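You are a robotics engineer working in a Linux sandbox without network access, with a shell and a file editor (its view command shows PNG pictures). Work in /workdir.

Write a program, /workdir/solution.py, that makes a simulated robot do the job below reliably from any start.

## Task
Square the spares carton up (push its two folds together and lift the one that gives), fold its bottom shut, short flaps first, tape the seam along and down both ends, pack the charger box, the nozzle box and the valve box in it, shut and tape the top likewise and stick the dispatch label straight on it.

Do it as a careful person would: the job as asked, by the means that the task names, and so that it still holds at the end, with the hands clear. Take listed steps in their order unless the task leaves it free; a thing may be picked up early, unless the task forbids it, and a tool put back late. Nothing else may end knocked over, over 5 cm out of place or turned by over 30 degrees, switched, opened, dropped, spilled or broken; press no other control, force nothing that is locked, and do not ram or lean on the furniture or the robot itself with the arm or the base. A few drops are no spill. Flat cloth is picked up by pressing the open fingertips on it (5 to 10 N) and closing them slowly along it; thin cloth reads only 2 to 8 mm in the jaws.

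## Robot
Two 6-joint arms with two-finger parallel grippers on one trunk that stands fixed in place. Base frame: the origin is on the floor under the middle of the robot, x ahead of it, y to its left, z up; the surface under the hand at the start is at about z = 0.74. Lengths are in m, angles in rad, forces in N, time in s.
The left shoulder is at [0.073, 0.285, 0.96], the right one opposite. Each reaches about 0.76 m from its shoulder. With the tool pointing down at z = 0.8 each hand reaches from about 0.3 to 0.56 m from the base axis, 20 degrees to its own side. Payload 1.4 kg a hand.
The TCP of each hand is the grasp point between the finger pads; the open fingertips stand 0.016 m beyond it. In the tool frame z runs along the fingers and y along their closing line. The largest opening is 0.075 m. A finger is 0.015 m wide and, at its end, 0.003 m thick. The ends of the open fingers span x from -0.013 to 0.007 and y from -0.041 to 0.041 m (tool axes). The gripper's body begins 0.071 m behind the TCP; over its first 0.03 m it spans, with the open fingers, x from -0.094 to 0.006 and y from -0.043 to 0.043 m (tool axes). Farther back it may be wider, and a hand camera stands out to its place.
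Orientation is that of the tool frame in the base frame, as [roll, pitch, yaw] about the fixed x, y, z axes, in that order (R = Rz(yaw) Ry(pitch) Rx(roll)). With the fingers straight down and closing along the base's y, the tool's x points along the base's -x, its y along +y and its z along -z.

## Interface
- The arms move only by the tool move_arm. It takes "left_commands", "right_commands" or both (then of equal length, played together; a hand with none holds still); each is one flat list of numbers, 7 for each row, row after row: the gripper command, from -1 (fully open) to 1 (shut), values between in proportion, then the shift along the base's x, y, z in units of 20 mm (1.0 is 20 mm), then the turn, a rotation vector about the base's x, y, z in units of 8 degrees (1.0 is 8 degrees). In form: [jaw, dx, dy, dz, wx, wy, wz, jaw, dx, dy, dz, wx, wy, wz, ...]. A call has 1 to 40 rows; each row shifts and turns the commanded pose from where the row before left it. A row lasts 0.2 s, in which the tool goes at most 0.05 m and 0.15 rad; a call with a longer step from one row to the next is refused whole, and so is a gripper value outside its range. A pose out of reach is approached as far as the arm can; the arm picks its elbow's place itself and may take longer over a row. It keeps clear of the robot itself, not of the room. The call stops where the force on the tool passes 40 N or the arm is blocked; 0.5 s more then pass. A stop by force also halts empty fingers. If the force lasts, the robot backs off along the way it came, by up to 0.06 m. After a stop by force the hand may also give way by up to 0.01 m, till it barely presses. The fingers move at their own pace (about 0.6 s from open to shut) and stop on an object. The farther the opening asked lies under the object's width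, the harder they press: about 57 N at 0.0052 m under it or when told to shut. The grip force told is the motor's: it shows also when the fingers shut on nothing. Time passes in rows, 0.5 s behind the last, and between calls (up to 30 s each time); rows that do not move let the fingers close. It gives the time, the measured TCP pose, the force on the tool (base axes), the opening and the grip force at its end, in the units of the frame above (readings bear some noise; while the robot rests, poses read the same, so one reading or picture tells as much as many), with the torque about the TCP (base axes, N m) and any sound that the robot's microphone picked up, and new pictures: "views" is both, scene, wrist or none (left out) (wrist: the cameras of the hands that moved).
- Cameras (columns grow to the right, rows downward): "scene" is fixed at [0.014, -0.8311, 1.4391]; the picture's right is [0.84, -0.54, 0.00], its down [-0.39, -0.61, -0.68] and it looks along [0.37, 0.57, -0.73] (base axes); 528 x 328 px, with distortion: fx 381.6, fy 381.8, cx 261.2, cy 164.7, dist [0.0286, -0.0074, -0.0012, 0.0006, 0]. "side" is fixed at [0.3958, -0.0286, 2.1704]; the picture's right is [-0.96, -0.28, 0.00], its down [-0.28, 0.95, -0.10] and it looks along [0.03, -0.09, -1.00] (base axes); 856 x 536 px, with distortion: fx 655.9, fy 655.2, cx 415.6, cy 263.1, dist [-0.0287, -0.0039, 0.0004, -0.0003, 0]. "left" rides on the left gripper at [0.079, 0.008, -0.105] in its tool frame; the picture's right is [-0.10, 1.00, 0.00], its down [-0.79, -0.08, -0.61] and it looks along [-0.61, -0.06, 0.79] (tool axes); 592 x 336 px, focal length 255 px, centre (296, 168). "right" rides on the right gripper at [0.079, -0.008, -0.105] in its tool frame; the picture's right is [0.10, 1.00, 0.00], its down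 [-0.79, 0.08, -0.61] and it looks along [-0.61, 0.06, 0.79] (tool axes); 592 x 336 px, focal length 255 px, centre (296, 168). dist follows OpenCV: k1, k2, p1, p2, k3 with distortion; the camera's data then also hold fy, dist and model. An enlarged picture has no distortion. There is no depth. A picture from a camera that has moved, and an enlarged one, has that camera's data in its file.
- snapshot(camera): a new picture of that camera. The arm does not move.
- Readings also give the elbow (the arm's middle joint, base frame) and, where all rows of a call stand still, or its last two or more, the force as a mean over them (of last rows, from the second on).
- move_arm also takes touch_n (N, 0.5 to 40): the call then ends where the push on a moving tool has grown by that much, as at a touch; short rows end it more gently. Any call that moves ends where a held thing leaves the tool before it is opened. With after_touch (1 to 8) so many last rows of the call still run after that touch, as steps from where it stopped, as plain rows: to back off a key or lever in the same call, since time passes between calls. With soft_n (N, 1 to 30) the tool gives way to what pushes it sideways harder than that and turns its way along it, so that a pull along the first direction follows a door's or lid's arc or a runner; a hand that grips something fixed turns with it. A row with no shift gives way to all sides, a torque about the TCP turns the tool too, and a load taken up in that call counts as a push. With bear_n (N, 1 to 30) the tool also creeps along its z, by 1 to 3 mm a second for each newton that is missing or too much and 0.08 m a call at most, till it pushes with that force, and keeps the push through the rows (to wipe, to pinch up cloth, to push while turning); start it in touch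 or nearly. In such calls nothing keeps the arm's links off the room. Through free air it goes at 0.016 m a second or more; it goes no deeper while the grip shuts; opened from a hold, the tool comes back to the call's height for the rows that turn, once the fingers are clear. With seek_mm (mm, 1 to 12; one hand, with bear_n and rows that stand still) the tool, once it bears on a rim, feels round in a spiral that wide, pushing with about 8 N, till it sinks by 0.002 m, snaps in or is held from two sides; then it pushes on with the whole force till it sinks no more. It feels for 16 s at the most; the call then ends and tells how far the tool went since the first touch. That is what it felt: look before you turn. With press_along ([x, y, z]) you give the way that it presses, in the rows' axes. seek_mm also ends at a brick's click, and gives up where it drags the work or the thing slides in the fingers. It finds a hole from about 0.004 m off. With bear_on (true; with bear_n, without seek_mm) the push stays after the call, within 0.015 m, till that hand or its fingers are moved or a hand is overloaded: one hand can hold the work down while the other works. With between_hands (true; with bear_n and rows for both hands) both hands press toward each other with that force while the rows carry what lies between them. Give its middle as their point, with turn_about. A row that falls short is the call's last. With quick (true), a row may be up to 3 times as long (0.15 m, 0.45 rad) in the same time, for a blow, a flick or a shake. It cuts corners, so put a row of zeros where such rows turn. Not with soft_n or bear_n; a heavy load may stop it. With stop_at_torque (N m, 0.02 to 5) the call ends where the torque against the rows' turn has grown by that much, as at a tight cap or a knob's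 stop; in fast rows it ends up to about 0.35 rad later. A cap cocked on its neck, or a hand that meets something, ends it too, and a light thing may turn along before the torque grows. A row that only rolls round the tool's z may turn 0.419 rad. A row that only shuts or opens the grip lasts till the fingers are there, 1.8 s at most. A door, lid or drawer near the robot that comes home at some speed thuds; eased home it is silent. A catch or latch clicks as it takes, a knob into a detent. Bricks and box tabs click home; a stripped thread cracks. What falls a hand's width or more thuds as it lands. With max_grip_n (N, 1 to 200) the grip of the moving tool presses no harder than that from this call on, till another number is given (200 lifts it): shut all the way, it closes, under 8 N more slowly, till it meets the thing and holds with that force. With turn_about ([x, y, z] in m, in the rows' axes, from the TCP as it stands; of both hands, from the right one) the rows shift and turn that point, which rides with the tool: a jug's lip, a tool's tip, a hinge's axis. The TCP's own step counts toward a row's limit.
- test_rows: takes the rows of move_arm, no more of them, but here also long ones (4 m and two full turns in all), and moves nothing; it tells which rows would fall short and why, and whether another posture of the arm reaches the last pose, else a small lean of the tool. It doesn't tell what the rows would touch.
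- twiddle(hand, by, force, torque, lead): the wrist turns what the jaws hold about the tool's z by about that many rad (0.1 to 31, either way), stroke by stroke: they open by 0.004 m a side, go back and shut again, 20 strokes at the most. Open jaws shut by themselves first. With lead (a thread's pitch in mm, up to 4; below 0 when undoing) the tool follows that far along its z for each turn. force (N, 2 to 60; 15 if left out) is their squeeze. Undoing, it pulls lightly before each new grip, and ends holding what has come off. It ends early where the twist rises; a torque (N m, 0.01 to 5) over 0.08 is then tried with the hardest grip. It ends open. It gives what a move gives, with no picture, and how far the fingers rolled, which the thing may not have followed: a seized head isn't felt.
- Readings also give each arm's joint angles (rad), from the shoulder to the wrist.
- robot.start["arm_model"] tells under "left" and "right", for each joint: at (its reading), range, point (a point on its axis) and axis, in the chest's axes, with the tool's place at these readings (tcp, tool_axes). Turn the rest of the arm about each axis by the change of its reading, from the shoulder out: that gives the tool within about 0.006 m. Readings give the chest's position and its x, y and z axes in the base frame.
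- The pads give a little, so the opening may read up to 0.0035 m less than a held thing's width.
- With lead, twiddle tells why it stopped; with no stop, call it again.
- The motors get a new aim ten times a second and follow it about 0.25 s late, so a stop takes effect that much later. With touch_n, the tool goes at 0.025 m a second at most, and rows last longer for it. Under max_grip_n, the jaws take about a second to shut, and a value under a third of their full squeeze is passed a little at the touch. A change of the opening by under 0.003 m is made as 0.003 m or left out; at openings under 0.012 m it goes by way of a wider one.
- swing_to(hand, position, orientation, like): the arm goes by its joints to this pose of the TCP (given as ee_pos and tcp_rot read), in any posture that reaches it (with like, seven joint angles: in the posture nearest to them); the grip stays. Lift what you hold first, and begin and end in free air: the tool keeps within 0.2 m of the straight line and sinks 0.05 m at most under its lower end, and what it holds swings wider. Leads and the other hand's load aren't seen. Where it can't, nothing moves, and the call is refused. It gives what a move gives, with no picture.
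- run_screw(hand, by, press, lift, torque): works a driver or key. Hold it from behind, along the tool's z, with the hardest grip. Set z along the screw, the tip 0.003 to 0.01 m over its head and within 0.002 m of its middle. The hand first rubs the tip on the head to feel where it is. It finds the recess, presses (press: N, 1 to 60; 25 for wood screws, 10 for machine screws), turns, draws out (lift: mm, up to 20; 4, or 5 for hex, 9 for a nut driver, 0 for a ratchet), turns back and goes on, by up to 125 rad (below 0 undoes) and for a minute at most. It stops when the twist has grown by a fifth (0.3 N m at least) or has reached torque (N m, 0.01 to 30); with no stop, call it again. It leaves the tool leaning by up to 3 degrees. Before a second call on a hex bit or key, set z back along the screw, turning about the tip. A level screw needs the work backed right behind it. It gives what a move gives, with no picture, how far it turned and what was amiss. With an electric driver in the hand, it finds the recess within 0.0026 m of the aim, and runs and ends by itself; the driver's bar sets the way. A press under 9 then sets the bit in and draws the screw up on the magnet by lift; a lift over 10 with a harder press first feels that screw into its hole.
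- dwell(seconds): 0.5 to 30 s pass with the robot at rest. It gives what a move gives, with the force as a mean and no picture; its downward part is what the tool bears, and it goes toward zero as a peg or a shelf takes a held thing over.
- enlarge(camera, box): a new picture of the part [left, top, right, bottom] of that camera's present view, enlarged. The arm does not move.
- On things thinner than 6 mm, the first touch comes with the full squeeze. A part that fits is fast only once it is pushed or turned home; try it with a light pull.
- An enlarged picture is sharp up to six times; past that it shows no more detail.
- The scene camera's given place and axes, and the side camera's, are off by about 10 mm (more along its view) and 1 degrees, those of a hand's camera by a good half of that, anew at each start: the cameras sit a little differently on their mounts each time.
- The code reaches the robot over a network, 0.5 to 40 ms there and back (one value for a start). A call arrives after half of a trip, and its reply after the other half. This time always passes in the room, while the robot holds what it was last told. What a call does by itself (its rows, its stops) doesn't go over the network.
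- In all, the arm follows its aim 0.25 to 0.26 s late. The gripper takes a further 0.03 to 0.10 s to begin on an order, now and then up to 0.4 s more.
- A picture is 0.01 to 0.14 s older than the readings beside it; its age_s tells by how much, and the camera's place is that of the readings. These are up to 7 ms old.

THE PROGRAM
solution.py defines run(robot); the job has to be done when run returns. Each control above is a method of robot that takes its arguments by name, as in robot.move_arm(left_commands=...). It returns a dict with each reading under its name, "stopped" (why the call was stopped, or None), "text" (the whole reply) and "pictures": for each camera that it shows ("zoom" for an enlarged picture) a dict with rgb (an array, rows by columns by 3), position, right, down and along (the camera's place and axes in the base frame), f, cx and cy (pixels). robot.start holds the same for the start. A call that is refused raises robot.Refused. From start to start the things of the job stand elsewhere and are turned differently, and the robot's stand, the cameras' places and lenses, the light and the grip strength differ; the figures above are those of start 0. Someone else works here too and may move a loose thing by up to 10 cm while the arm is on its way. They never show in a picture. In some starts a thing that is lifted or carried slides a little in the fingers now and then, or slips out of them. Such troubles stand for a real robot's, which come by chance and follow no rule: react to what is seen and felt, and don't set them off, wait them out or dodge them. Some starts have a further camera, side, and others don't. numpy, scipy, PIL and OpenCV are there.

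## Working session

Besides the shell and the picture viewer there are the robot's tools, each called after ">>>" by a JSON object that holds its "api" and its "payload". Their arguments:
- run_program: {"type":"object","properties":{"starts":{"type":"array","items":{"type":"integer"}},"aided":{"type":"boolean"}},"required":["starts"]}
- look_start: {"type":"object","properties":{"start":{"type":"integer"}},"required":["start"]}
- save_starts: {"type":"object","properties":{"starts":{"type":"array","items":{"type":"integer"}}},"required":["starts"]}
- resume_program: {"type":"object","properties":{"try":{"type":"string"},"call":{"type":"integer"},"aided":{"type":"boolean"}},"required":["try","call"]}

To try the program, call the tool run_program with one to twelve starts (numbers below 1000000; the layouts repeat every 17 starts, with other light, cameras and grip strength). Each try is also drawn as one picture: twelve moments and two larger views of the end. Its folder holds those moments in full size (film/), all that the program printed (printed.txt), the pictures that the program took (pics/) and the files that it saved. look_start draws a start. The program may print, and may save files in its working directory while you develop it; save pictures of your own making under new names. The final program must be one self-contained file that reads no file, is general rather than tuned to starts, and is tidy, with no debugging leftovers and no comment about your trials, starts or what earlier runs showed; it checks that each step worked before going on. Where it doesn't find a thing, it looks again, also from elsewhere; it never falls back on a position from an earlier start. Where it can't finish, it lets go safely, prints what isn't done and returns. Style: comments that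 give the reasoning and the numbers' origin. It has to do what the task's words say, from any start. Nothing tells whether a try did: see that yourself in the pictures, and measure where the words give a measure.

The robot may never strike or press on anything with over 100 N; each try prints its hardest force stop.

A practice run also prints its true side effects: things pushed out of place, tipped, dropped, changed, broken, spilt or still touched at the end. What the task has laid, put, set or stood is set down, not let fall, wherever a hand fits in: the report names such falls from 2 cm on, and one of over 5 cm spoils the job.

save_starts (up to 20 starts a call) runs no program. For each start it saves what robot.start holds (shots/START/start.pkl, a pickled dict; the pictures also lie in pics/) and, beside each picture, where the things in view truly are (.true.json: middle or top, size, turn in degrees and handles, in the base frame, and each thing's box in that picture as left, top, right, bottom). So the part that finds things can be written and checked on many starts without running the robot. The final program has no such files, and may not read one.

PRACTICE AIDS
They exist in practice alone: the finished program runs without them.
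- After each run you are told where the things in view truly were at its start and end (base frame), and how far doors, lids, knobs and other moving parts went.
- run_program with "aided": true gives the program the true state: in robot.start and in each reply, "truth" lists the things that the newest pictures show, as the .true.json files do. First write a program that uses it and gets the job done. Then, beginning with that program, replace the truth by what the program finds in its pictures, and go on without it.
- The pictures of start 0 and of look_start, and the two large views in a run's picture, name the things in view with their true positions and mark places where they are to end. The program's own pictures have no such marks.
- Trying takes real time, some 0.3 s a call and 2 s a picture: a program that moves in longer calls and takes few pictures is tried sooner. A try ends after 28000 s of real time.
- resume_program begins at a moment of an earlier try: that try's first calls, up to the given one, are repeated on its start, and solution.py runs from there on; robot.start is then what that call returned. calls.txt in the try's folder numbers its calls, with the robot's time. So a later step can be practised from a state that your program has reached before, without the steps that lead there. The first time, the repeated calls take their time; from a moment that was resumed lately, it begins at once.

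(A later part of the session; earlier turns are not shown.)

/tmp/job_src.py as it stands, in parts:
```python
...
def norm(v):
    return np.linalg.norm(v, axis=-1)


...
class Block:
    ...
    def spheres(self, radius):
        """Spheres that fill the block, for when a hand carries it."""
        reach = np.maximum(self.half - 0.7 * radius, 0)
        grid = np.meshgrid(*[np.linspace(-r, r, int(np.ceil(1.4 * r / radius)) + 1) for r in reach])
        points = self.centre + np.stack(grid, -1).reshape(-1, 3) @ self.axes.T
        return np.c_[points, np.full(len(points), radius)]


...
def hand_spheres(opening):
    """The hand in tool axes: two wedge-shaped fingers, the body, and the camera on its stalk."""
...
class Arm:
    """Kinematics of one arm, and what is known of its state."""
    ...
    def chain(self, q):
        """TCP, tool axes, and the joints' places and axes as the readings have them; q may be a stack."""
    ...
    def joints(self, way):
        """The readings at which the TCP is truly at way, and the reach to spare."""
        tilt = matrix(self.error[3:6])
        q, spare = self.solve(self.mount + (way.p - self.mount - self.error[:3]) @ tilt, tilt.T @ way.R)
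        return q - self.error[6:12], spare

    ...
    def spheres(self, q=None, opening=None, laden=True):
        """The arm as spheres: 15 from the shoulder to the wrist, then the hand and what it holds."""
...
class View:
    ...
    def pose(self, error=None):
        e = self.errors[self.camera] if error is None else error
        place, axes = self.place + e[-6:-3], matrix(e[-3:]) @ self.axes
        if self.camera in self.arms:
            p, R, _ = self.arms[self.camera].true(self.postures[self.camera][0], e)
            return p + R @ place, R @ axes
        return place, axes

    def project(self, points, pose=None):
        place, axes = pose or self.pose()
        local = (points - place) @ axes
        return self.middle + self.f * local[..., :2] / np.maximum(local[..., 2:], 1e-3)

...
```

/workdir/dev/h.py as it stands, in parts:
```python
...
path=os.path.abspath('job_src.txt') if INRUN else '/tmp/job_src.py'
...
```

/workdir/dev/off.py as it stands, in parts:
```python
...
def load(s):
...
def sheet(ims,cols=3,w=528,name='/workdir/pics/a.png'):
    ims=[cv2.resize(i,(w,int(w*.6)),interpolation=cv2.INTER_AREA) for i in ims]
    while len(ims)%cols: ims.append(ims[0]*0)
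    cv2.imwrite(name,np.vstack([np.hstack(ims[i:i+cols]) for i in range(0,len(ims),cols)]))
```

>>> {"api": "resume_program", "payload": {"try": "073_start13", "call": 739, "aided": true}}

```text
start 13: the program ran to its end; ended at 1093 s after 194 calls; force stops 1, the hardest at 87 N; side effects: none; picture: runs/074_start13/film.png
truly, at the start (base frame, m): spares carton middle [0.416, -0.183, 0.742], turned -78.0 degrees; charger box middle [0.542, 0.272, 0.76], turned 33.0 degrees; spares carton inside top [0.373, -0.193, 0.828], turned -78.0 degrees; nozzle box middle [0.34, 0.076, 0.756], turned -5.0 degrees; valve box middle [0.349, 0.194, 0.758], turned 171.0 degrees; dispatch label middle [0.598, 0.122, 0.815], turned -84.0 degrees; spares carton left bottom flap middle [0.321, -0.168, 0.749], turned to 0.0 degrees (shut 90.0, open 0.0); spares carton front bottom flap middle [0.325, -0.203, 0.742], turned to 0.0 degrees (shut 90.0, open 0.0); spares carton left wall middle [0.409, -0.149, 0.749], turned to 2.0 degrees (shut 90.0, open 0.0); spares carton left top flap middle [0.497, -0.13, 0.749], turned to 0.0 degrees (shut 90.0, open 0.0); spares carton back bottom flap middle [0.36, -0.369, 0.752], turned to 0.0 degrees (shut 90.0, open 0.0); spares carton front top flap middle [0.508, -0.164, 0.742], turned to 0.0 degrees (shut 90.0, open 0.0); spares carton back wall middle [0.452, -0.349, 0.752], turned to 178.0 degrees (shut 90.0, open 0.0); spares carton right bottom flap middle [0.371, -0.403, 0.745], turned to -0.0 degrees (shut 90.0, open 0.0); spares carton right wall middle [0.459, -0.384, 0.745], turned to 2.0 degrees (shut 90.0, open 0.0); spares carton back top flap middle [0.543, -0.33, 0.752], turned to 0.0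 degrees (shut 90.0, open 0.0)
truly, at the end (base frame, m): spares carton middle [0.477, -0.174, 0.792], turned -64.0 degrees; dispatch label middle [0.598, 0.122, 0.815], turned -84.0 degrees; red tape gun middle [0.491, -0.573, 0.769], turned 45.0 degrees; spares carton right wall middle [0.453, -0.323, 0.792], turned to 89.1 degrees (shut 90.0, open 0.0); spares carton right top flap middle [0.434, -0.284, 0.839], turned to 89.9 degrees (shut 90.0, open 0.0); spares carton back wall middle [0.322, -0.253, 0.792], turned to 90.9 degrees (shut 90.0, open 0.0); spares carton back top flap middle [0.361, -0.234, 0.843], turned to 90.2 degrees (shut 90.0, open 0.0); spares carton front top flap middle [0.438, -0.193, 0.843], turned to 90.0 degrees (shut 90.0, open 0.0)
truly, parts that move: spares carton left bottom flap turns from 90 (shut) to 0 (open) degrees: 0 at the start, 0 to 89.7 on the way, 89.7 at the end; spares carton front bottom flap turns from 90 (shut) to 0 (open) degrees: 0 at the start, 0 to 90 on the way, 90 at the end; spares carton left wall turns from 90 (shut) to 0 (open) degrees: 2 at the start, 2 to 89.2 on the way, 89.1 at the end; spares carton left top flap turns from 90 (shut) to 0 (open) degrees: 0 at the start, 0 to 98.7 on the way, 98.6 at the end; spares carton back bottom flap turns from 90 (shut) to 0 (open) degrees: 0 at the start, 0 to 90 on the way, 90 at the end; spares carton front top flap turns from 90 (shut) to 0 (open) degrees: 0 at the start, -4.7 to 90.3 on the way, 90 at the end; spares carton back wall turns from 90 (shut) to 0 (open) degrees: 178 at the start, 90.8 to 178 on the way, 90.9 at the end; spares carton right bottom flap turns from 90 (shut) to 0 (open) degrees: -0 at the start, -0 to 89.7 on the way, 89.7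 at the end
```

```bash
cd /workdir && dev/U . 200 | grep -v '^ t '
```

```text
== 074_start13
745 refresh gun x 0.484 y -0.567 yaw 46 (0.70 136) | gun -3,3,-0(0.70 136)
745 plan hold 0/29 0/25 0.747 | |
749 glance carton 96 84 near 50 far 53 x 0.393 y -0.216 yaw -64 shear 90 sealed 1 (0.69 230) | t 99,88,53,51 0.477,-0.175 yaw -64
764 glance carton 96 84 near 90 far 88 x 0.392 y -0.216 yaw -63 shear 90 sealed 1 (0.57 175) | t 99,90,90,90 0.477,-0.175 yaw -64
768 glance gun x 0.487 y -0.566 yaw 47 (0.88 97) | gun -1,3,1(0.88 97)
777 held slid [5 -2 -8] turned [-0 -5 -1] (0.56 149) | vs truth [-7 -1 -10]
778 top [-0 -0 -0.006] l [3 6 -3] [-1 0 -8] r [2 -2 -6] [-4 -2 -2]
783 held slid [5 -3 -7] turned [0 -4 -0] (0.56 124) | vs truth [-8 -1 -7]
786  [-0.136 -0.05 -12 1 0 ] [2 0 -1] [0 0 -6] 0 l [3 7 -4] [0 -1 -9] r [-1 2 -1] [-1 1 -1]
788  [-0.136 -0.05 -12 6.5 0 ] [1 -0 -0] [6 0 -6] 1 l [3 6 -4] [1 -3 -9] r [-1 1 -2] [-3 5 -1]
789 ['heard: snap, rip']
789  [-0.136 -0.03 -9 6.5 0 ] [0 0 -0] [6 0 -6] 0 l [3 6 -4] [1 -3 -9] r [0 0 -2] [-3 4 0]
790  [-0.136 -0.018 -5 6 0 ] [0 1 0] [6 -0 -6] 0 l [3 6 -4] [1 -3 -9] r [1 0 -1] [-3 4 0]
791  [-0.136 -0.009 -2 6 0 ] [0 3 2] [6 0 -6] 0 l [3 6 -4] [1 -3 -9] r [2 1 0] [-4 4 0]
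792  [-0.136 -0.009 -2 0.5 0 ] [-3 3 2] [6 0 -6] 0 l [3 7 -4] [-1 -1 -9] r [5 -1 1] [-2 0 0]
793  [-0.136 0.02 2 0 0 ] [-3 3 2] [6 0 -6] 0 l [3 7 -4] [-1 0 -9]
795  [-0.114 0.02 5 0 0 ] [-1 4 0] [6 0 -6] 1 l [3 7 -4] [-1 0 -9]
796  [-0.114 0.012 5 0 1 ] [-0 3 3] [6 0 -6] 0 l [3 7 -4] [-1 0 -9] r [4 0 3] [-2 -1 0]
797  [-0.114 0.012 8 0 7.5 ] [-0 3 1] [6 0 -5] 0 l [3 7 -4] [-1 0 -9] r [3 -1 1] [-3 -1 -6]
798  [-0.09 0.012 8 0 7.5 ] [-3 2 -1] [6 0 -5] 0 l [3 7 -4] [-1 0 -9] r [4 -3 -1] [-4 -1 -5]
799  [-0.06 0.012 8 0 7.5 ] [-2 3 0] [6 0 -5] 0 l [3 7 -4] [-1 0 -9] r [5 -2 0] [-5 -2 -3]
800  [-0.03 0.012 8 0 7.5 ] [-0 4 -0] [6 0 -5] 0 l [3 7 -4] [-1 0 -9] r [5 0 0] [-8 -4 0]
801 up | t 99,90,90,90 0.477,-0.175 yaw -64 | l [3 7 -4] [-1 0 -9] r [5 0 0] [-8 -4 0]
801 anchor -0.04 -38.0 1.0 l [3 7 -4] [-1 0 -9] r [5 0 0] [-8 -4 0]
802 ['left (row 3: the arm would meet the other arm; short by 0.021 m and 0.07 rad)']
802 trouble: the left arm fell short ['seal:2005', 'tape:1957', 'move:409', 'play:385']
805 ["left (row 1: the arm can't take that pose from this posture; short by 0.0 m and 0.07 rad)"]
808 ['heard: snap']
810 held slid [3 -1 -7] turned [0 -6 -1] (0.95 110) | vs truth [-2 3 5]
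821 refresh gun x 0.485 y -0.565 yaw 46 (0.69 163) | gun -3,3,1(0.69 163)
827 refresh gun x 0.486 y -0.563 yaw 46 (0.65 158) | gun -2,5,1(0.65 158)
833 see_carton carton 96 84 near 90 far 88 x 0.393 y -0.215 yaw -64 shear 90 sealed 1 (0.75 430) | t 99,90,90,90 0.477,-0.175 yaw -64
839 refresh gun x 0.485 y -0.564 yaw 45 (0.80 188) | gun -2,4,0(0.80 188)
839 plan hold 8/25 0.746 | |
843 glance carton 96 84 near 90 far 88 x 0.394 y -0.216 yaw -64 shear 90 sealed 1 (0.83 293) | t 99,90,90,90 0.477,-0.175 yaw -64
867 glance carton 96 84 near 90 far 90 x 0.392 y -0.215 yaw -63 shear 90 sealed 1 (0.72 266) | t 99,90,90,90 0.477,-0.175 yaw -64
871 glance gun x 0.487 y -0.564 yaw 46 (0.89 103) | gun 0,4,1(0.89 103)
880 held slid [-13 -3 23] turned [-0 -13 -0] (0.56 147) | vs truth [-7 -1 -9]
881 top [-0 -0 -0.006] l [18 -22 -2] [-3 4 -4] r [-9 -3 -6] [2 1 -3]
886 held slid [-13 -3 23] turned [0 -13 -0] (0.63 135) | vs truth [-8 -1 -6]
890  [-0.136 -0.05 -12 1 0 ] [1 -9 -3] [0 0 -6] 1 l [18 -22 -2] [-3 4 -5] r [-9 -3 -7] [3 2 2]
892  [-0.136 -0.05 -12 6.5 0 ] [1 -11 -4] [7 0 -6] 1 l [18 -22 -2] [-2 1 -5] r [-10 -4 -10] [2 6 2]
893 ['heard: snap, rip']
893  [-0.136 -0.03 -9 6.5 0 ] [0 -9 -4] [7 -0 -6] 0 l [18 -22 -2] [-2 1 -5] r [-8 -4 -10] [0 5 3]
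894  [-0.136 -0.018 -5 6 0 ] [1 -7 -3] [8 -0 -6] 0 l [18 -22 -2] [-2 1 -5] r [-7 -2 -9] [-1 5 2]
895  [-0.136 -0.009 -2 6 0 ] [0 -5 0] [8 0 -6] 0 l [18 -22 -2] [-2 1 -5] r [-5 -2 -6] [-1 5 0]
896  [-0.136 -0.009 -2 0.5 0 ] [-4 -4 3] [8 0 -6] 0 l [18 -22 -2] [-3 4 -5] r [-2 -5 -3] [1 1 0]
898  [-0.136 0.02 2 0 0 ] [3 -5 1] [8 0 -6] 1 l [17 -21 -2] [-3 4 -5]
900  [-0.114 0.02 5 0 0 ] [1 -3 1] [8 0 -6] 1 l [17 -21 -2] [-3 4 -5]
901  [-0.114 0.012 5 0 1 ] [-0 -3 3] [8 0 -6] 0 l [17 -21 -2] [-3 4 -5] r [-7 7 3] [3 1 -4]
902  [-0.114 0.012 8 0 7.5 ] [-1 -1 2] [8 0 -4] 0 l [17 -22 -2] [-3 4 -5] r [-5 8 2] [3 1 -11]
904  [-0.09 0.012 8 0 7.5 ] [-2 0 -0] [8 0 -4] 1 l [17 -22 -2] [-3 4 -5] r [-1 2 0] [2 0 -10]
905  [-0.06 0.012 8 0 7.5 ] [3 3 0] [8 0 -4] 0 l [17 -22 -2] [-3 4 -5] r [-1 8 0] [0 -1 -9]
909  [-0.03 0.012 8 0 7.5 ] [5 4 -0] [8 0 -4] 3 l [17 -22 -2] [-3 4 -5] r [-8 24 0] [-3 -4 -6]
910 up | t 99,90,90,90 0.477,-0.175 yaw -64 | l [17 -22 -2] [-3 4 -5] r [-8 24 0] [-3 -4 -6]
910 anchor -0.04 -38.0 1.0 l [17 -22 -2] [-3 4 -5] r [-8 24 0] [-3 -4 -6]
912 anchored | t 99,90,90,90 0.477,-0.175 yaw -64 | l [18 -5 -1] [-2 2 -7] r [-8 24 0] [-3 -4 -5]
915  [-0.01 0.012 18 0 7.5 ] [3 8 -0] [0 0 -3] 2 l [18 -7 -2] [-2 1 -10] r [-6 31 0] [-4 -4 -3]
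916  [0.01 0.012 28 0 7.5 ] [4 9 0] [0 0 -3] 0 l [18 -7 -2] [-2 1 -10] r [-6 31 0] [6 -1 -11]
920  [0.03 0.012 38 0 7.5 ] [9 24 -0] [0 0 -6] 3 l [18 -7 -2] [-2 1 -10] r [-4 44 0] [13 -1 -17]
920 trouble: the roller is off its way ['attempt:2254', 'seal:2005', 'tape:1960', 'roll:1916']
924 ["left (row 20: the arm would meet the robot's body; short by 0.015 m and 0.0 rad)"]
924 trouble: the left arm fell short ['park:984', 'travel:979', 'travel:519', 'play:385']
926 ['heard: snap']
928 held slid [-15 -2 23] turned [0 -15 -0] (0.81 76) | vs truth [-3 6 4]
933 trouble: a move was stopped: stopped in row 1 (right hand): the force on the tool passed its limit at 87 N (the reading ['return_gun:1894', 'leave_gun:1838', 'grip:414', 'play:378']
933 cpu 11
933 FAILED
```

```bash
cd /workdir; grep -n "87 N" runs/074_start13/log.txt | cut -c1-300; tail -n 14 runs/074_start13/calls.txt; dev/U . 400 | awk '/^843/,/^881/' | cut -c1-150; ls runs/074_start13/pics | tail -12; ls runs/074_start13/film
```

```text
92:[933 1093s] trouble: a move was stopped: stopped in row 1 (right hand): the force on the tool passed its limit at 87 N (the reading ['return_gun:1894', 'leave_gun:1838', 'grip:414', 'play:378']
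920 1067.4 s move_arm
921 1069.4 s dwell
922 1071.0 s move_arm
923 1072.5 s move_arm
924 1077.1 s move_arm
925 1081.1 s move_arm
926 1088.2 s move_arm
927 1088.2 s snapshot
928 1088.3 s enlarge
929 1090.0 s move_arm
930 1090.7 s move_arm
931 1091.8 s move_arm
932 1092.5 s move_arm
933 1093.4 s move_arm
843 glance carton 96 84 near 90 far 88 x 0.394 y -0.216 yaw -64 shear 90 sealed 1 (0.83 293) | t 99,90,90,90 0.477,-0.175 yaw -64
 t 99,90,90,90 0.477,-0.175 yaw -64 | l [18 -21 -1] [-4 5 4]
 t 99,90,90,90 0.477,-0.175 yaw -64 | l [19 -23 -2] [-4 5 1]
 t 99,90,90,90 0.477,-0.175 yaw -64 | l [19 -23 -2] [-4 5 0]
 t 99,90,90,90 0.477,-0.175 yaw -64 | l [19 -22 -1] [-3 5 -2]
 t 99,90,90,90 0.477,-0.175 yaw -64 | l [18 -22 -2] [-3 4 -4]
867 glance carton 96 84 near 90 far 90 x 0.392 y -0.215 yaw -63 shear 90 sealed 1 (0.72 266) | t 99,90,90,90 0.477,-0.175 yaw -64
871 glance gun x 0.487 y -0.564 yaw 46 (0.89 103) | gun 0,4,1(0.89 103)
880 held slid [-13 -3 23] turned [-0 -13 -0] (0.56 147) | vs truth [-7 -1 -9]
881 top [-0 -0 -0.006] l [18 -22 -2] [-3 4 -4] r [-9 -3 -6] [2 1 -3]
953_zoom.json
953_zoom.png
958_right.json
958_right.png
959_zoom.json
959_zoom.png
960_zoom.json
960_zoom.png
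984_side.json
984_side.png
986_side.json
986_side.png
00_748s.png
01_788s.png
02_788s.png
03_831s.png
04_876s.png
05_924s.png
06_924s.png
07_976s.png
08_1030s.png
09_1088s.png
10_1088s.png
11_1093s.png
```

```bash
cd /workdir && python - <<'E'
import cv2,numpy as np
f='runs/074_start13/film/'
ims=[cv2.imread(f+n) for n in ('03_831s.png','07_976s.png','08_1030s.png','11_1093s.png')]
print([i.shape for i in ims])
ims=[cv2.resize(i,(560,348)) for i in ims]
p='runs/074_start13/pics/'
ims+=[cv2.resize(cv2.imread(p+n),(560,348)) for n in ('958_right.png','959_zoom.png')]
cv2.imwrite('pics/a.png',np.vstack([np.hstack(ims[i:i+2]) for i in (0,2,4)]))
E
```

```text
[(400, 640, 3), (400, 640, 3), (400, 640, 3), (400, 640, 3)]
```

View /workdir/pics/a.png

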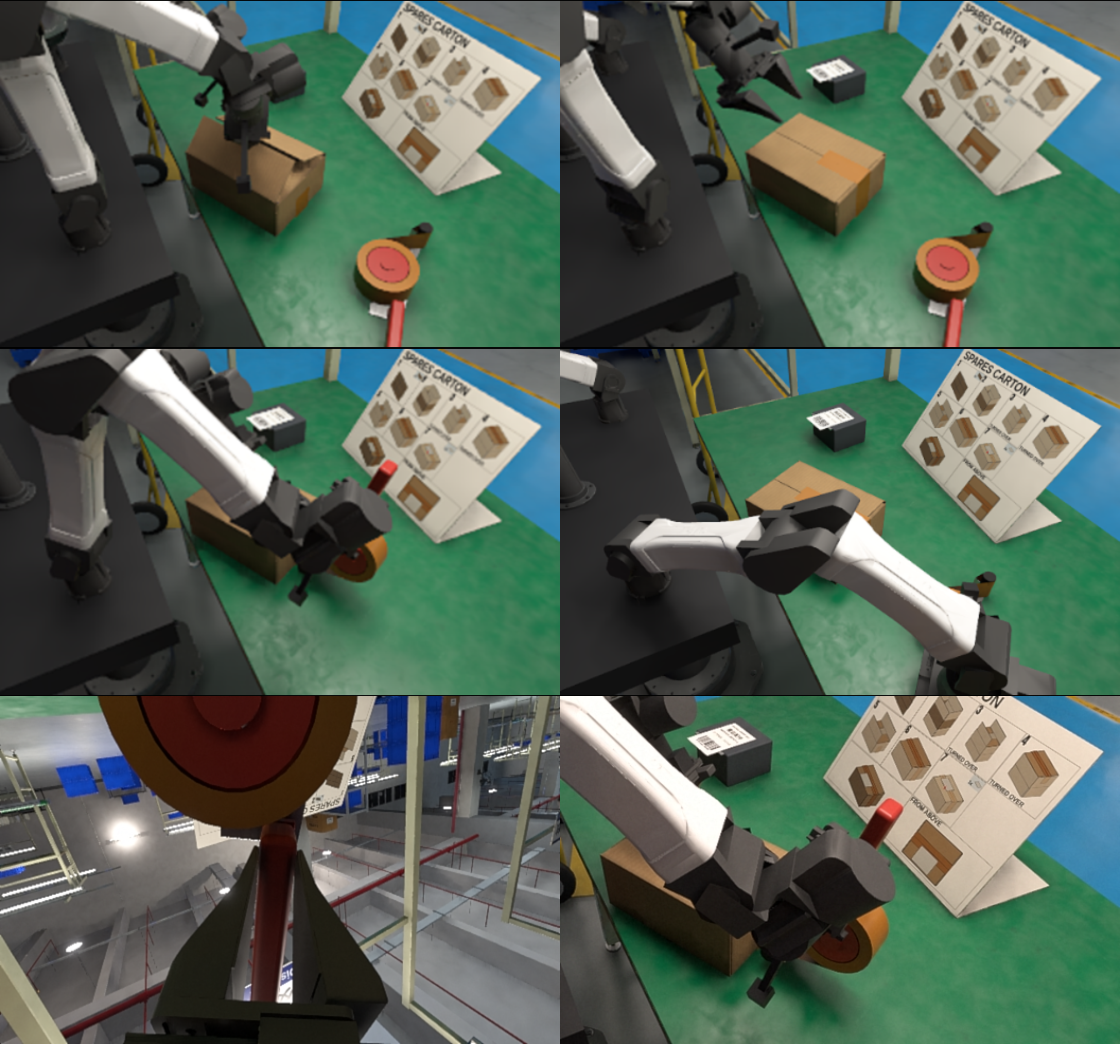

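```bash
cd /workdir && python - <<'E'
import sys; sys.path.insert(0,'dev')
from h import *
J=pickle.load(open('runs/074_start13/joints.pkl','rb'))
for j in J:
    if 835<j[0]<853 and j[1]=='left' or j[0]>924: print(j[0],j[1][0],j[9],'cmd-aim',j[2]-j[4],'q-aim',j[3]-j[4],'aim',j[4])
E
dev/R 074_start13/state_933 'd.log(robot.start["text"][:700]); d.log(cstr(d.T)); v=b.snap("right"); z=b.zooms(b.arms["right"].here().p,0.12); d.log(d.T["red tape gun"]["centre"],d.T["red tape gun"].get("tilt"),b.arms["right"].true()[0],b.arms["right"].true()[1])'
```

```text
840 l travel cmd-aim [ 0.006  0.013 -0.013 -0.017 -0.017 -0.016] q-aim [ 0.019 -0.057  0.219 -0.171 -0.01   0.002] aim [0.983 0.886 0.887 0.891 1.572 0.006]
844 l trim cmd-aim [-0.015  0.07  -0.232  0.103  0.022 -0.018] q-aim [-0.001 -0.049  0.08  -0.134  0.007 -0.001] aim [0.983 0.886 0.887 0.891 1.572 0.006]
845 l move cmd-aim [-0.015  0.077 -0.202  0.077  0.018 -0.018] q-aim [-0.001 -0.006  0.03  -0.087  0.014  0.002] aim [0.982 0.897 0.986 0.781 1.571 0.004]
846 l move cmd-aim [-0.009  0.05  -0.202  0.076  0.022 -0.002] q-aim [-0.001  0.018 -0.001 -0.092  0.012 -0.001] aim [0.985 0.86  1.053 0.751 1.573 0.007]
847 l move cmd-aim [-0.007  0.049 -0.203  0.075  0.022  0.003] q-aim [-0.001  0.034 -0.027 -0.094  0.015  0.002] aim [0.986 0.824 1.116 0.723 1.573 0.008]
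849 l move cmd-aim [-0.003  0.067 -0.191  0.097  0.022  0.014] q-aim [-0.001  0.038 -0.032 -0.099  0.018  0.007] aim [0.989 0.812 1.14  0.711 1.574 0.01 ]
850 l move cmd-aim [-0.003  0.066 -0.192  0.096  0.022  0.014] q-aim [-0.001  0.039 -0.034 -0.097  0.018  0.01 ] aim [0.989 0.812 1.14  0.711 1.574 0.01 ]
851 l move cmd-aim [-0.003  0.065 -0.193  0.094  0.022  0.014] q-aim [-0.001  0.038 -0.031 -0.1    0.02   0.012] aim [0.989 0.812 1.14  0.711 1.574 0.01 ]
```

```bash
cd /workdir && python - <<'E'
import sys; sys.path.insert(0,'dev')
from h import *
J=pickle.load(open('runs/074_start13/joints.pkl','rb'))
a=Arm('left')
for j in J:
    if 815<j[0]<848 and j[1]=='left': print(j[0],j[9],'aim',j[4],'q-aim',j[3]-j[4],a.chain(j[4])[0],a.chain(j[3])[0]-a.chain(j[4])[0])
E
sed -n '/^83[3-9] /p;/^84[0-6] /p' runs/074_start13/calls.txt; sed -n '/^\[833/,/^\[843/p' runs/074_start13/log.txt | cut -c1-200
```

```text
828 travel aim [0.534 0.165 1.841 0.653 0.738 1.132] q-aim [ 0.01  -0.015  0.159 -0.153  0.003  0.02 ] [ 0.3   -0.016  1.024] [-0.013  0.004 -0.033]
834 travel aim [-0.3  -1.    2.2   1.3   1.57  0.  ] q-aim [-0.234 -0.111  0.141 -0.022 -0.155 -0.191] [0.168 0.333 1.028] [-0.012  0.003 -0.032]
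840 travel aim [0.983 0.886 0.887 0.891 1.572 0.006] q-aim [ 0.019 -0.057  0.219 -0.171 -0.01   0.002] [ 0.364 -0.156  0.903] [-0.015  0.001 -0.029]
844 trim aim [0.983 0.886 0.887 0.891 1.572 0.006] q-aim [-0.001 -0.049  0.08  -0.134  0.007 -0.001] [ 0.364 -0.156  0.903] [ 0.01  -0.012  0.01 ]
845 move aim [0.982 0.897 0.986 0.781 1.571 0.004] q-aim [-0.001 -0.006  0.03  -0.087  0.014  0.002] [ 0.365 -0.157  0.873] [ 0.01  -0.009 -0.   ]
846 move aim [0.985 0.86  1.053 0.751 1.573 0.007] q-aim [-0.001  0.018 -0.001 -0.092  0.012 -0.001] [ 0.36  -0.152  0.873] [ 0.013 -0.015 -0.002]
847 move aim [0.986 0.824 1.116 0.723 1.573 0.008] q-aim [-0.001  0.034 -0.027 -0.094  0.015  0.002] [ 0.355 -0.146  0.873] [ 0.017 -0.02  -0.001]
833 970.1 s enlarge
834 976.0 s move_arm
835 978.8 s move_arm
836 978.8 s snapshot
837 981.4 s move_arm
838 981.4 s snapshot
839 981.4 s enlarge
840 987.0 s move_arm
841 987.0 s snapshot
842 987.0 s enlarge
843 987.0 s enlarge
844 988.5 s move_arm
845 989.7 s move_arm
846 990.4 s move_arm
[833 970s] see_carton carton left end 96 right end 84 near 90 far 88 x 0.393 y -0.215 yaw -64 shear 90 sealed 1 (0.75 430) | sh 89 b 90,-,-,90 t 99,90,90,90 wall(0.477,-0.175,0.792) yaw -64 tilt 90
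[839 981s] refresh gun x 0.485 y -0.564 yaw 45 (0.80 188) | gun -2,4,0(0.80 188)
[839 981s] plan hold 8/25 0.746 |  |
[843 987s] glance carton left end 96 right end 84 near 90 far 88 x 0.394 y -0.216 yaw -64 shear 90 sealed 1 (0.83 293) | sh 89 b 90,-,-,90 t 99,90,90,90 wall(0.477,-0.175,0.792) yaw -64 tilt 90
```

```bash
cd /workdir && grep -n "def resync" -A9 dev/rig2.py dev/base.py | cut -c1-220; grep -rh "out of reach" runs/0[0-4]*/printed.txt runs/0[0-4]*/log.txt 2>/dev/null | cut -c1-420 | sort | uniq | head -4; sed -n '/^\[801/,/^\[810/p' runs/074_start13/log.txt | cut -c1-250
```

```text
dev/rig2.py:104:    def resync(s,h):
dev/rig2.py-105-        p,R=s.pose(h); s.swing(h,p+Z*0.01,R); s.qd[h]=kin.ik(h,*s.cmd[h])[0]; s.des[h]=fkx(h,s.qd[h],s.cal[h]); s.bias[h]=np.zeros(6); s.dir[h]=np.zeros(6)
dev/rig2.py-106-    def park(s,h,q=(-.7,-.3,2.0,1.2,1.57,0)): s.move(**{h:fkx(h,np.array(q),s.cal[h])},joint=True,v=0.2,w=0.7,quiet=True)
dev/rig2.py-107-ROLLER=A(0.136,0.053,0)
dev/rig2.py-108-def gunR(lead,lean):
dev/rig2.py-109-    """gun axes (f,l,axis) for travel direction lead (horizontal); lean 0: points down, 90: points against the travel"""
dev/rig2.py-110-    lead=unit(lead); f=-Z*np.cos(D(lean))-lead*np.sin(D(lean)); l=lead*np.cos(D(lean))-Z*np.sin(D(lean))
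dev/rig2.py-111-    return np.column_stack([f,l,np.cross(f,l)])
dev/rig2.py-112-def guntool(g,roller,G):
dev/rig2.py-113-    gp,T=g.mem['grip']; return (np.asarray(roller)+G@(gp-ROLLER),G@T)
[1 3s] TEXT ['right hand out of reach, approached as far as the arm can: row 13 (row 13: joint 4 at its end (1 is at the shoulder); short by 0.016 m and 0.017 rad)']
[10 21s] TEXT ['right hand out of reach, approached as far as the arm can: row 3 (row 3: the arm would meet the other arm; short by 0.005 m and 0.0 rad)']
[108 160s] TEXT ['right hand out of reach, approached as far as the arm can: row 17 (row 17: joint 4 at its end (1 is at the shoulder); short by 0.006 m and 0.052 rad)']
[12 21s] ["left hand out of reach, approached as far as the arm can: row 2 (row 2: the arm would meet the robot's body; short by 0.007 m and 0.0 rad)", "left joints allow a turn about the tool's z of: [3.316, -0.698]"]
[801 916s] up | sh 89 b 90,-,-,90 t 99,90,90,90 wall(0.477,-0.175,0.792) yaw -64 tilt 90 | l miss[ 3  7 -4] felt[-1  0 -9] r miss[5 0 0] felt[-8 -4  0]
[801 916s] anchor -0.04 -38.0 1.0 |  | l miss[ 3  7 -4] felt[-1  0 -9] r miss[5 0 0] felt[-8 -4  0]
[802 917s]    ['left (row 3: the arm would meet the other arm; short by 0.021 m and 0.07 rad)']
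[802 917s] trouble: the left arm fell short ['seal:2005', 'tape:1957', 'move:409', 'play:385']
[805 922s]    ["left (row 1: the arm can't take that pose from this posture; short by 0.0 m and 0.07 rad)"]
[808 936s]    ['heard: snap']
[810 936s] held slid [ 3. -1. -7.] turned [ 0. -6. -1.] (0.95 110) | vs truth [-2.  3.  5.]
```

```bash
cd /workdir && cat > /tmp/g.py <<'E'
import sys; sys.path.insert(0,'dev')
from h import *
def run(name,calls):
    J=pickle.load(open(f'runs/{name}/joints.pkl','rb'))
    L,R=Arm('left'),Arm('right'); last={}
    for j in J:
        last[j[1]]=j
        if j[0] in calls and len(last)==2 and (j[1]=='right' or j[0] in(802,)):
            l,r=last['left'],last['right']
            def g(ql,qr):
                a,b=L.spheres(ql,.06),R.spheres(qr,.02); D=norm(a[:,None,:3]-b[None,:,:3])-a[:,3,None]-b[None,:,3]; i,k=np.unravel_index(D.argmin(),D.shape); return '%3d(%d,%d)'%(D.min()*1e3,i,k)
            print(j[0],'true',g(l[3],r[3]),'cmd-cmd',g(l[2],r[2]),'aimL-cmdR',g(l[4],r[2]),'cmdL-trueR',g(l[2],r[3]), l[4],r[4] if j[0]==max(calls) else '')
run('074_start13',(798,799,800,802))
print(len(hand_spheres(0)))
E
python /tmp/g.py; grep -n "\-0.03 .*0.012" runs/066_start13/log.txt | cut -c1-60; sed -i 's/^run(.*/run("066_start13",range(270,300))/' /tmp/g.py; python /tmp/g.py | cut -c1-100 | tail -22
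```

```text
798 true  87(41,49) cmd-cmd 116(13,49) aimL-cmdR  76(41,49) cmdL-trueR 119(13,49) [ 0.983  0.917  0.959  0.791  1.512 -0.123] 
799 true  69(41,49) cmd-cmd  91(13,49) aimL-cmdR  58(41,49) cmdL-trueR  93(12,49) [ 0.983  0.917  0.959  0.791  1.512 -0.123] 
800 true  53(41,57) cmd-cmd  67(12,49) aimL-cmdR  45(41,19) cmdL-trueR  65(12,49) [ 0.983  0.917  0.959  0.791  1.512 -0.123] 
802 true  53(38,57) cmd-cmd 133(41,15) aimL-cmdR  88(38,15) cmdL-trueR 146(41,15) [ 0.675  1.024  0.98   0.512  0.751 -0.309] [-0.031 -0.518  2.626 -0.481  1.075 -0.158]
43
36:[308 339s]  . [-0.03   0.012  8.     0.     7.5  ] [-1. -
273 true 213(41,2) cmd-cmd 209(41,1) aimL-cmdR 211(38,2) cmdL-trueR 208(41,1) [ 0.952  0.753  0.913 
276 true 214(41,2) cmd-cmd 210(41,1) aimL-cmdR 213(38,2) cmdL-trueR 209(41,1) [ 0.952  0.753  0.913 
277 true 214(38,2) cmd-cmd 210(41,1) aimL-cmdR 213(38,2) cmdL-trueR 209(41,1) [ 0.952  0.753  0.913 
278 true 215(38,2) cmd-cmd 210(41,1) aimL-cmdR 214(38,2) cmdL-trueR 209(41,1) [ 0.952  0.753  0.913 
279 true 215(38,2) cmd-cmd 210(41,1) aimL-cmdR 214(38,2) cmdL-trueR 209(41,1) [ 0.952  0.753  0.913 
280 true 214(41,2) cmd-cmd 209(41,1) aimL-cmdR 211(38,2) cmdL-trueR 209(41,1) [ 0.952  0.753  0.913 
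281 true 172(41,57) cmd-cmd 192(12,15) aimL-cmdR 175(41,49) cmdL-trueR 186(41,57) [ 0.952  0.753  0.
285 true 144(41,17) cmd-cmd 172(41,57) aimL-cmdR 144(41,49) cmdL-trueR 167(41,57) [ 0.952  0.753  0.
286 true 170(41,57) cmd-cmd 194(41,57) aimL-cmdR 170(41,57) cmdL-trueR 186(41,57) [ 0.952  0.753  0.
287 true 207(38,49) cmd-cmd 214(41,1) aimL-cmdR 200(38,49) cmdL-trueR 212(41,1) [ 0.952  0.753  0.91
291 true 207(38,49) cmd-cmd 214(41,1) aimL-cmdR 200(38,49) cmdL-trueR 213(41,1) [ 0.952  0.753  0.91
292 true 200(38,49) cmd-cmd 214(41,49) aimL-cmdR 193(38,49) cmdL-trueR 213(41,1) [ 0.952  0.753  0.9
293 true 170(38,49) cmd-cmd 182(41,49) aimL-cmdR 163(38,49) cmdL-trueR 182(41,49) [ 0.952  0.753  0.
294 true 168(38,49) cmd-cmd 149(38,57) aimL-cmdR 145(38,49) cmdL-trueR 168(41,49) [ 0.952  0.753  0.
295 true 166(38,49) cmd-cmd 143(38,57) aimL-cmdR 140(38,49) cmdL-trueR 166(41,49) [ 0.952  0.753  0.
296 true 158(41,49) cmd-cmd 139(38,57) aimL-cmdR 138(41,49) cmdL-trueR 161(41,49) [ 0.952  0.753  0.
297 true 149(41,49) cmd-cmd 136(38,57) aimL-cmdR 130(41,49) cmdL-trueR 156(41,49) [ 0.952  0.753  0.
298 true 142(41,49) cmd-cmd 134(38,57) aimL-cmdR 125(41,49) cmdL-trueR 152(41,49) [ 0.952  0.753  0.
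299 true 143(41,49) cmd-cmd 178(41,49) aimL-cmdR 145(41,49) cmdL-trueR 165(41,49) [ 0.952  0.753  0.
43
```

```bash
cd /workdir && grep -H "would meet" runs/0[4-7]*/log.txt | cut -c1-190; sed -n '/^\[74[0-9]/,/^\[76[0-9]/p' runs/074_start13/log.txt | cut -c1-40 | head -0; python - <<'E'
import sys; sys.path.insert(0,'dev')
from h import *
J=pickle.load(open('runs/074_start13/joints.pkl','rb'))
for j in J:
    if j[0] in(800,924): print(j[0],j[1],'cmd',j[2],'q',j[3],'aim',j[4],'bias',j[6])
E
```

```text
runs/046_start0/log.txt:[12 21s] ["left hand out of reach, approached as far as the arm can: row 2 (row 2: the arm would meet the robot's body; short by 0.007 m and 0.0 rad)", "left joints a
runs/046_start0/log.txt:left hand out of reach, approached as far as the arm can: row 2 (row 2: the arm would meet the robot's body; short by 0.007 m and 0.0 rad)
runs/046_start0/log.txt:[12 21s] left hand would fall short: row 4, 5 (row 4: the arm would meet the robot's body; short by 0.004 m and 0.0 rad; no clear posture reaches the last pose from h
runs/049_start9/log.txt:[109 175s]    ['left (row 12: the arm would meet the other arm; short by 0.009 m and 0.122 rad)']
runs/049_start9/log.txt:[110 176s] trouble: the arms would meet ['attempt:1540', 'back_off:1135', 'move:376']
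runs/049_start9/log.txt:[112 179s]    ['right(row 5: the arm would meet the other arm; short by 0.013 m and 0.035 rad)']
runs/074_start13/log.txt:[802 917s]    ['left (row 3: the arm would meet the other arm; short by 0.021 m and 0.07 rad)']
runs/074_start13/log.txt:[924 1077s]    ["left (row 20: the arm would meet the robot's body; short by 0.015 m and 0.0 rad)"]
800 left cmd [ 0.989  1.019  0.992  0.865  1.537 -0.103] q [ 0.978  0.92   0.966  0.798  1.533 -0.115] aim [ 0.983  0.917  0.959  0.791  1.512 -0.123] bias [-0.001  0.021 -0.021  0.012  0.004  0.004]
800 right cmd [-0.027 -0.527  2.638 -0.413  1.074 -0.167] q [-0.011 -0.522  2.646 -0.517  1.112 -0.161] aim [-0.031 -0.518  2.626 -0.481  1.075 -0.158] bias [-0.002 -0.003 -0.012  0.014 -0.02  -0.005]
```

```bash
cd /workdir && dev/R 073_start13/state_739 'import re
J=[j for j in pickle.load(open("/workdir/runs/074_start13/joints.pkl","rb")) if j[0]==800]
L,R=Arm("left"),Arm("right"); p,A=L.chain(J[0][2])[:2]; u,w=b.carton.u,b.carton.w
b.carry_gun(TAPING); G=Arm("right"); G.cargo=b.arms["right"].cargo
def g(ql,arm,qr):
    a,c=L.spheres(ql,.06),arm.spheres(qr,.02); D=norm(a[:,None,:3]-c[None,:,:3])-a[:,3,None]-c[None,:,3]; i,k=np.unravel_index(D.argmin(),D.shape); return "%3d(%d,%d)"%(D.min()*1e3,i,k)
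for n,v in dict(z=Z,u=u,uz=u+Z,w=w,mw=-w,umw=u-w,uw=u+w,zmw=Z-w,zw=Z+w,mu=-u,zmu=Z-.3*u).items():
    v=unit(v); t=d.test_rows(left_commands=[-.6,*(v*.25),0,0,0]*30)["text"]
    m=re.search(r"row (\d+): ([^;]*); short by ([0-9.]+)",t)
    if not m: d.log(n,t[:60]); continue
    s=int(m[1])*.005-float(m[3]); q=L.solve(p+v*s,A)[0]
    d.log(n,round(s,3),m[2][-16:],"cmd",g(q,R,J[1][2]),"true",g(q,R,J[1][3]),"gun",g(q,G,J[1][3]))'
```

```text
(no output)
```

>>> {"api": "resume_program", "payload": {"try": "074_start13", "call": 800}}

```text
start 13: the program ran to its end; ended at 916 s after 11 calls; force stops 0; side effects: spares carton back top is still touched; spares gun is still touched; picture: runs/075_start13/film.png
truly, at the start (base frame, m): spares carton middle [0.416, -0.183, 0.742], turned -78.0 degrees; charger box middle [0.542, 0.272, 0.76], turned 33.0 degrees; spares carton inside top [0.373, -0.193, 0.828], turned -78.0 degrees; nozzle box middle [0.34, 0.076, 0.756], turned -5.0 degrees; valve box middle [0.349, 0.194, 0.758], turned 171.0 degrees; dispatch label middle [0.598, 0.122, 0.815], turned -84.0 degrees; spares carton left bottom flap middle [0.321, -0.168, 0.749], turned to 0.0 degrees (shut 90.0, open 0.0); spares carton front bottom flap middle [0.325, -0.203, 0.742], turned to 0.0 degrees (shut 90.0, open 0.0); spares carton left wall middle [0.409, -0.149, 0.749], turned to 2.0 degrees (shut 90.0, open 0.0); spares carton left top flap middle [0.497, -0.13, 0.749], turned to 0.0 degrees (shut 90.0, open 0.0); spares carton back bottom flap middle [0.36, -0.369, 0.752], turned to 0.0 degrees (shut 90.0, open 0.0); spares carton front top flap middle [0.508, -0.164, 0.742], turned to 0.0 degrees (shut 90.0, open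 0.0); spares carton back wall middle [0.452, -0.349, 0.752], turned to 178.0 degrees (shut 90.0, open 0.0); spares carton right bottom flap middle [0.371, -0.403, 0.745], turned to -0.0 degrees (shut 90.0, open 0.0); spares carton right wall middle [0.459, -0.384, 0.745], turned to 2.0 degrees (shut 90.0, open 0.0); spares carton back top flap middle [0.543, -0.33, 0.752], turned to 0.0 degrees (shut 90.0, open 0.0)
truly, at the end (base frame, m): spares carton middle [0.477, -0.175, 0.792], turned -64.0 degrees; charger box middle [0.379, -0.263, 0.767], turned -61.0 degrees; spares carton inside top [0.399, -0.213, 0.748], turned -64.0 degrees; valve box middle [0.4, -0.279, 0.805], turned 27.0 degrees; dispatch label middle [0.598, 0.122, 0.815], turned -84.0 degrees; spares carton left top flap middle [0.365, -0.143, 0.833], turned to 98.6 degrees (shut 90.0, open 0.0); red tape gun middle [0.421, -0.262, 1.004], turned -89.0 degrees; spares carton front top flap middle [0.438, -0.194, 0.843], turned to 90.3 degrees (shut 90.0, open 0.0); spares carton back top flap middle [0.361, -0.234, 0.843], turned to 90.3 degrees (shut 90.0, open 0.0); spares carton left bottom flap middle [0.365, -0.143, 0.745], turned to 89.7 degrees (shut 90.0, open 0.0); spares carton back wall middle [0.322, -0.254, 0.792], turned to 90.9 degrees (shut 90.0, open 0.0); spares carton front bottom flap middle [0.438, -0.194, 0.742], turned to 90.0 degrees (shut 90.0, open 0.0); spares carton back bottom flap middle [0.361, -0.234, 0.742], turned to 90.0 degrees (shut 90.0, open 0.0); spares carton right top flap middle [0.433, -0.285, 0.839], turned to 90.0 degrees (shut 90.0, open 0.0); spares carton right bottom flap middle [0.433, -0.285, 0.745], turned to 89.7 degrees (shut 90.0, open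 0.0); spares carton right wall middle [0.453, -0.323, 0.792], turned to 89.1 degrees (shut 90.0, open 0.0)
truly, parts that move: spares carton left bottom flap turns from 90 (shut) to 0 (open) degrees: 0 at the start, 0 to 89.7 on the way, 89.7 at the end; spares carton front bottom flap turns from 90 (shut) to 0 (open) degrees: 0 at the start, 0 to 90 on the way, 90 at the end; spares carton left wall turns from 90 (shut) to 0 (open) degrees: 2 at the start, 2 to 2 on the way, 2 at the end; spares carton left top flap turns from 90 (shut) to 0 (open) degrees: 0 at the start, 0 to 98.6 on the way, 98.6 at the end; spares carton back bottom flap turns from 90 (shut) to 0 (open) degrees: 0 at the start, 0 to 90 on the way, 90 at the end; spares carton front top flap turns from 90 (shut) to 0 (open) degrees: 0 at the start, 0 to 90.3 on the way, 90.3 at the end; spares carton back wall turns from 90 (shut) to 0 (open) degrees: 178 at the start, 90.9 to 178 on the way, 90.9 at the end; spares carton right bottom flap turns from 90 (shut) to 0 (open) degrees: -0 at the start, -0 to 89.7 on the way, 89.7 at the end
```

```bash
cd /workdir && dev/U . 30 | cut -c1-150
```

```text
== 075_start13
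740 z 0.067 et the other arm cmd 54(14,49) true 52(14,49) gun 39(42,69)
741 u 0.017 et the other arm cmd 54(12,49) true 52(12,49) gun 26(25,83)
742 uz 0.016 et the other arm cmd 56(13,49) true 55(12,49) gun 35(25,83)
743 w 0.146 rom this posture cmd 126(13,15) true 126(12,15) gun 77(38,83)
744 mw 0.137 the robot's body cmd 58(12,49) true 62(12,13) gun 62(12,13)
745 umw 0.017 et the other arm cmd 51(12,49) true 49(12,49) gun 28(25,83)
746 uw 0.032 et the other arm cmd 54(13,16) true 61(12,17) gun 17(38,81)
747 zmw 0.026 et the other arm cmd 53(13,49) true 53(13,49) gun 47(25,83)
748 zw 0.119 rom this posture cmd 56(41,15) true 69(41,15) gun 45(38,70)
749 mu every row is in reach
750 zmu every row is in reach
```

```bash
cd /workdir && cat > /tmp/g.py <<'E'
import sys; sys.path.insert(0,'dev')
from h import *
L,R=Arm('left'),Arm('right')
cls=np.r_[[0]*5,[1]*7,[2]*3,[3]*26,[4]*9,[5]*3,[6]*5]; names='upper fore wrist finger body motor cam'.split()
best={}
for f in sorted(glob.glob('runs/0[4-7]*/joints.pkl')):
    J=pickle.load(open(f,'rb')); last={}
    for k,j in enumerate(J):
        last[j[1]]=j
        if len(last)<2 or (k+1<len(J) and J[k+1][0]==j[0]): continue
        a,b=L.spheres(last['left'][2],0),R.spheres(last['right'][2],0); D=norm(a[:,None,:3]-b[None,:,:3])-a[:,3,None]-b[None,:,3]
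        if D.min()>.08: continue
        for p in range(7):
            for q in range(7):
                key=tuple(sorted((p,q))); v=D[np.ix_(cls==p,cls==q)].min()
                if v<best.get(key,(.075,))[0] and not(f[5:8]=='049' and 107<j[0]<114): best[key]=(v,f[5:8],j[0])
for k,v in sorted(best.items()): print(names[k[0]],names[k[1]],round(v[0]*1e3),*v[1:],end=' | ')
E
python /tmp/g.py
```

```text
upper finger 27 065 324 | upper body 35 065 324 | upper motor 65 065 324 | fore wrist 69 073 746 | fore finger 17 065 324 | fore body 49 073 746 | fore motor 65 073 746 | wrist finger 37 073 746 | wrist body 39 073 746 | wrist motor 69 073 746 | wrist cam 56 061 217 | finger finger 28 062 217 | finger body 14 062 225 | finger motor 39 073 746 | finger cam 32 061 214 | body body 14 062 217 | body motor 42 073 746 | body cam -2 061 214 | motor motor 75 074 750 | motor cam 38 061 217 | 
```

```bash
cd /workdir && cat > /tmp/ov.py <<'E'
import sys; sys.path.insert(0,'/workdir/dev')
from off import *
ims=[]
for fn,idx in (('072_start13/fit_674c',(2,3)),('073_start13/fit_712c',(2,3))):
    name,old,f,views,T=pickle.load(open('/workdir/runs/'+fn+'.pkl','rb'))
    for i in idx:
        v=views[i]; im=np.clip(255*(v.rgb[:,:,::-1]/255.)**.55,0,255).astype(np.uint8).copy()
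        for n,(q,w) in v.postures.items():
            S=v.arms[n].spheres(q,w,False)
            for k,s in enumerate(S):
                if 15<=k<41: continue
                uv=v.project(s[:3]); r=v.f*s[3]/((s[:3]-v.pose()[0])@v.pose()[1][:,2]); cv2.circle(im,tuple(np.round(uv).astype(int)),int(r),(0,255,255) if k<15 else (255,128,0),1,cv2.LINE_AA)
        ims.append(im)
sheet(ims,2,700)
E
python /tmp/ov.py
```

```text
(no output)
```

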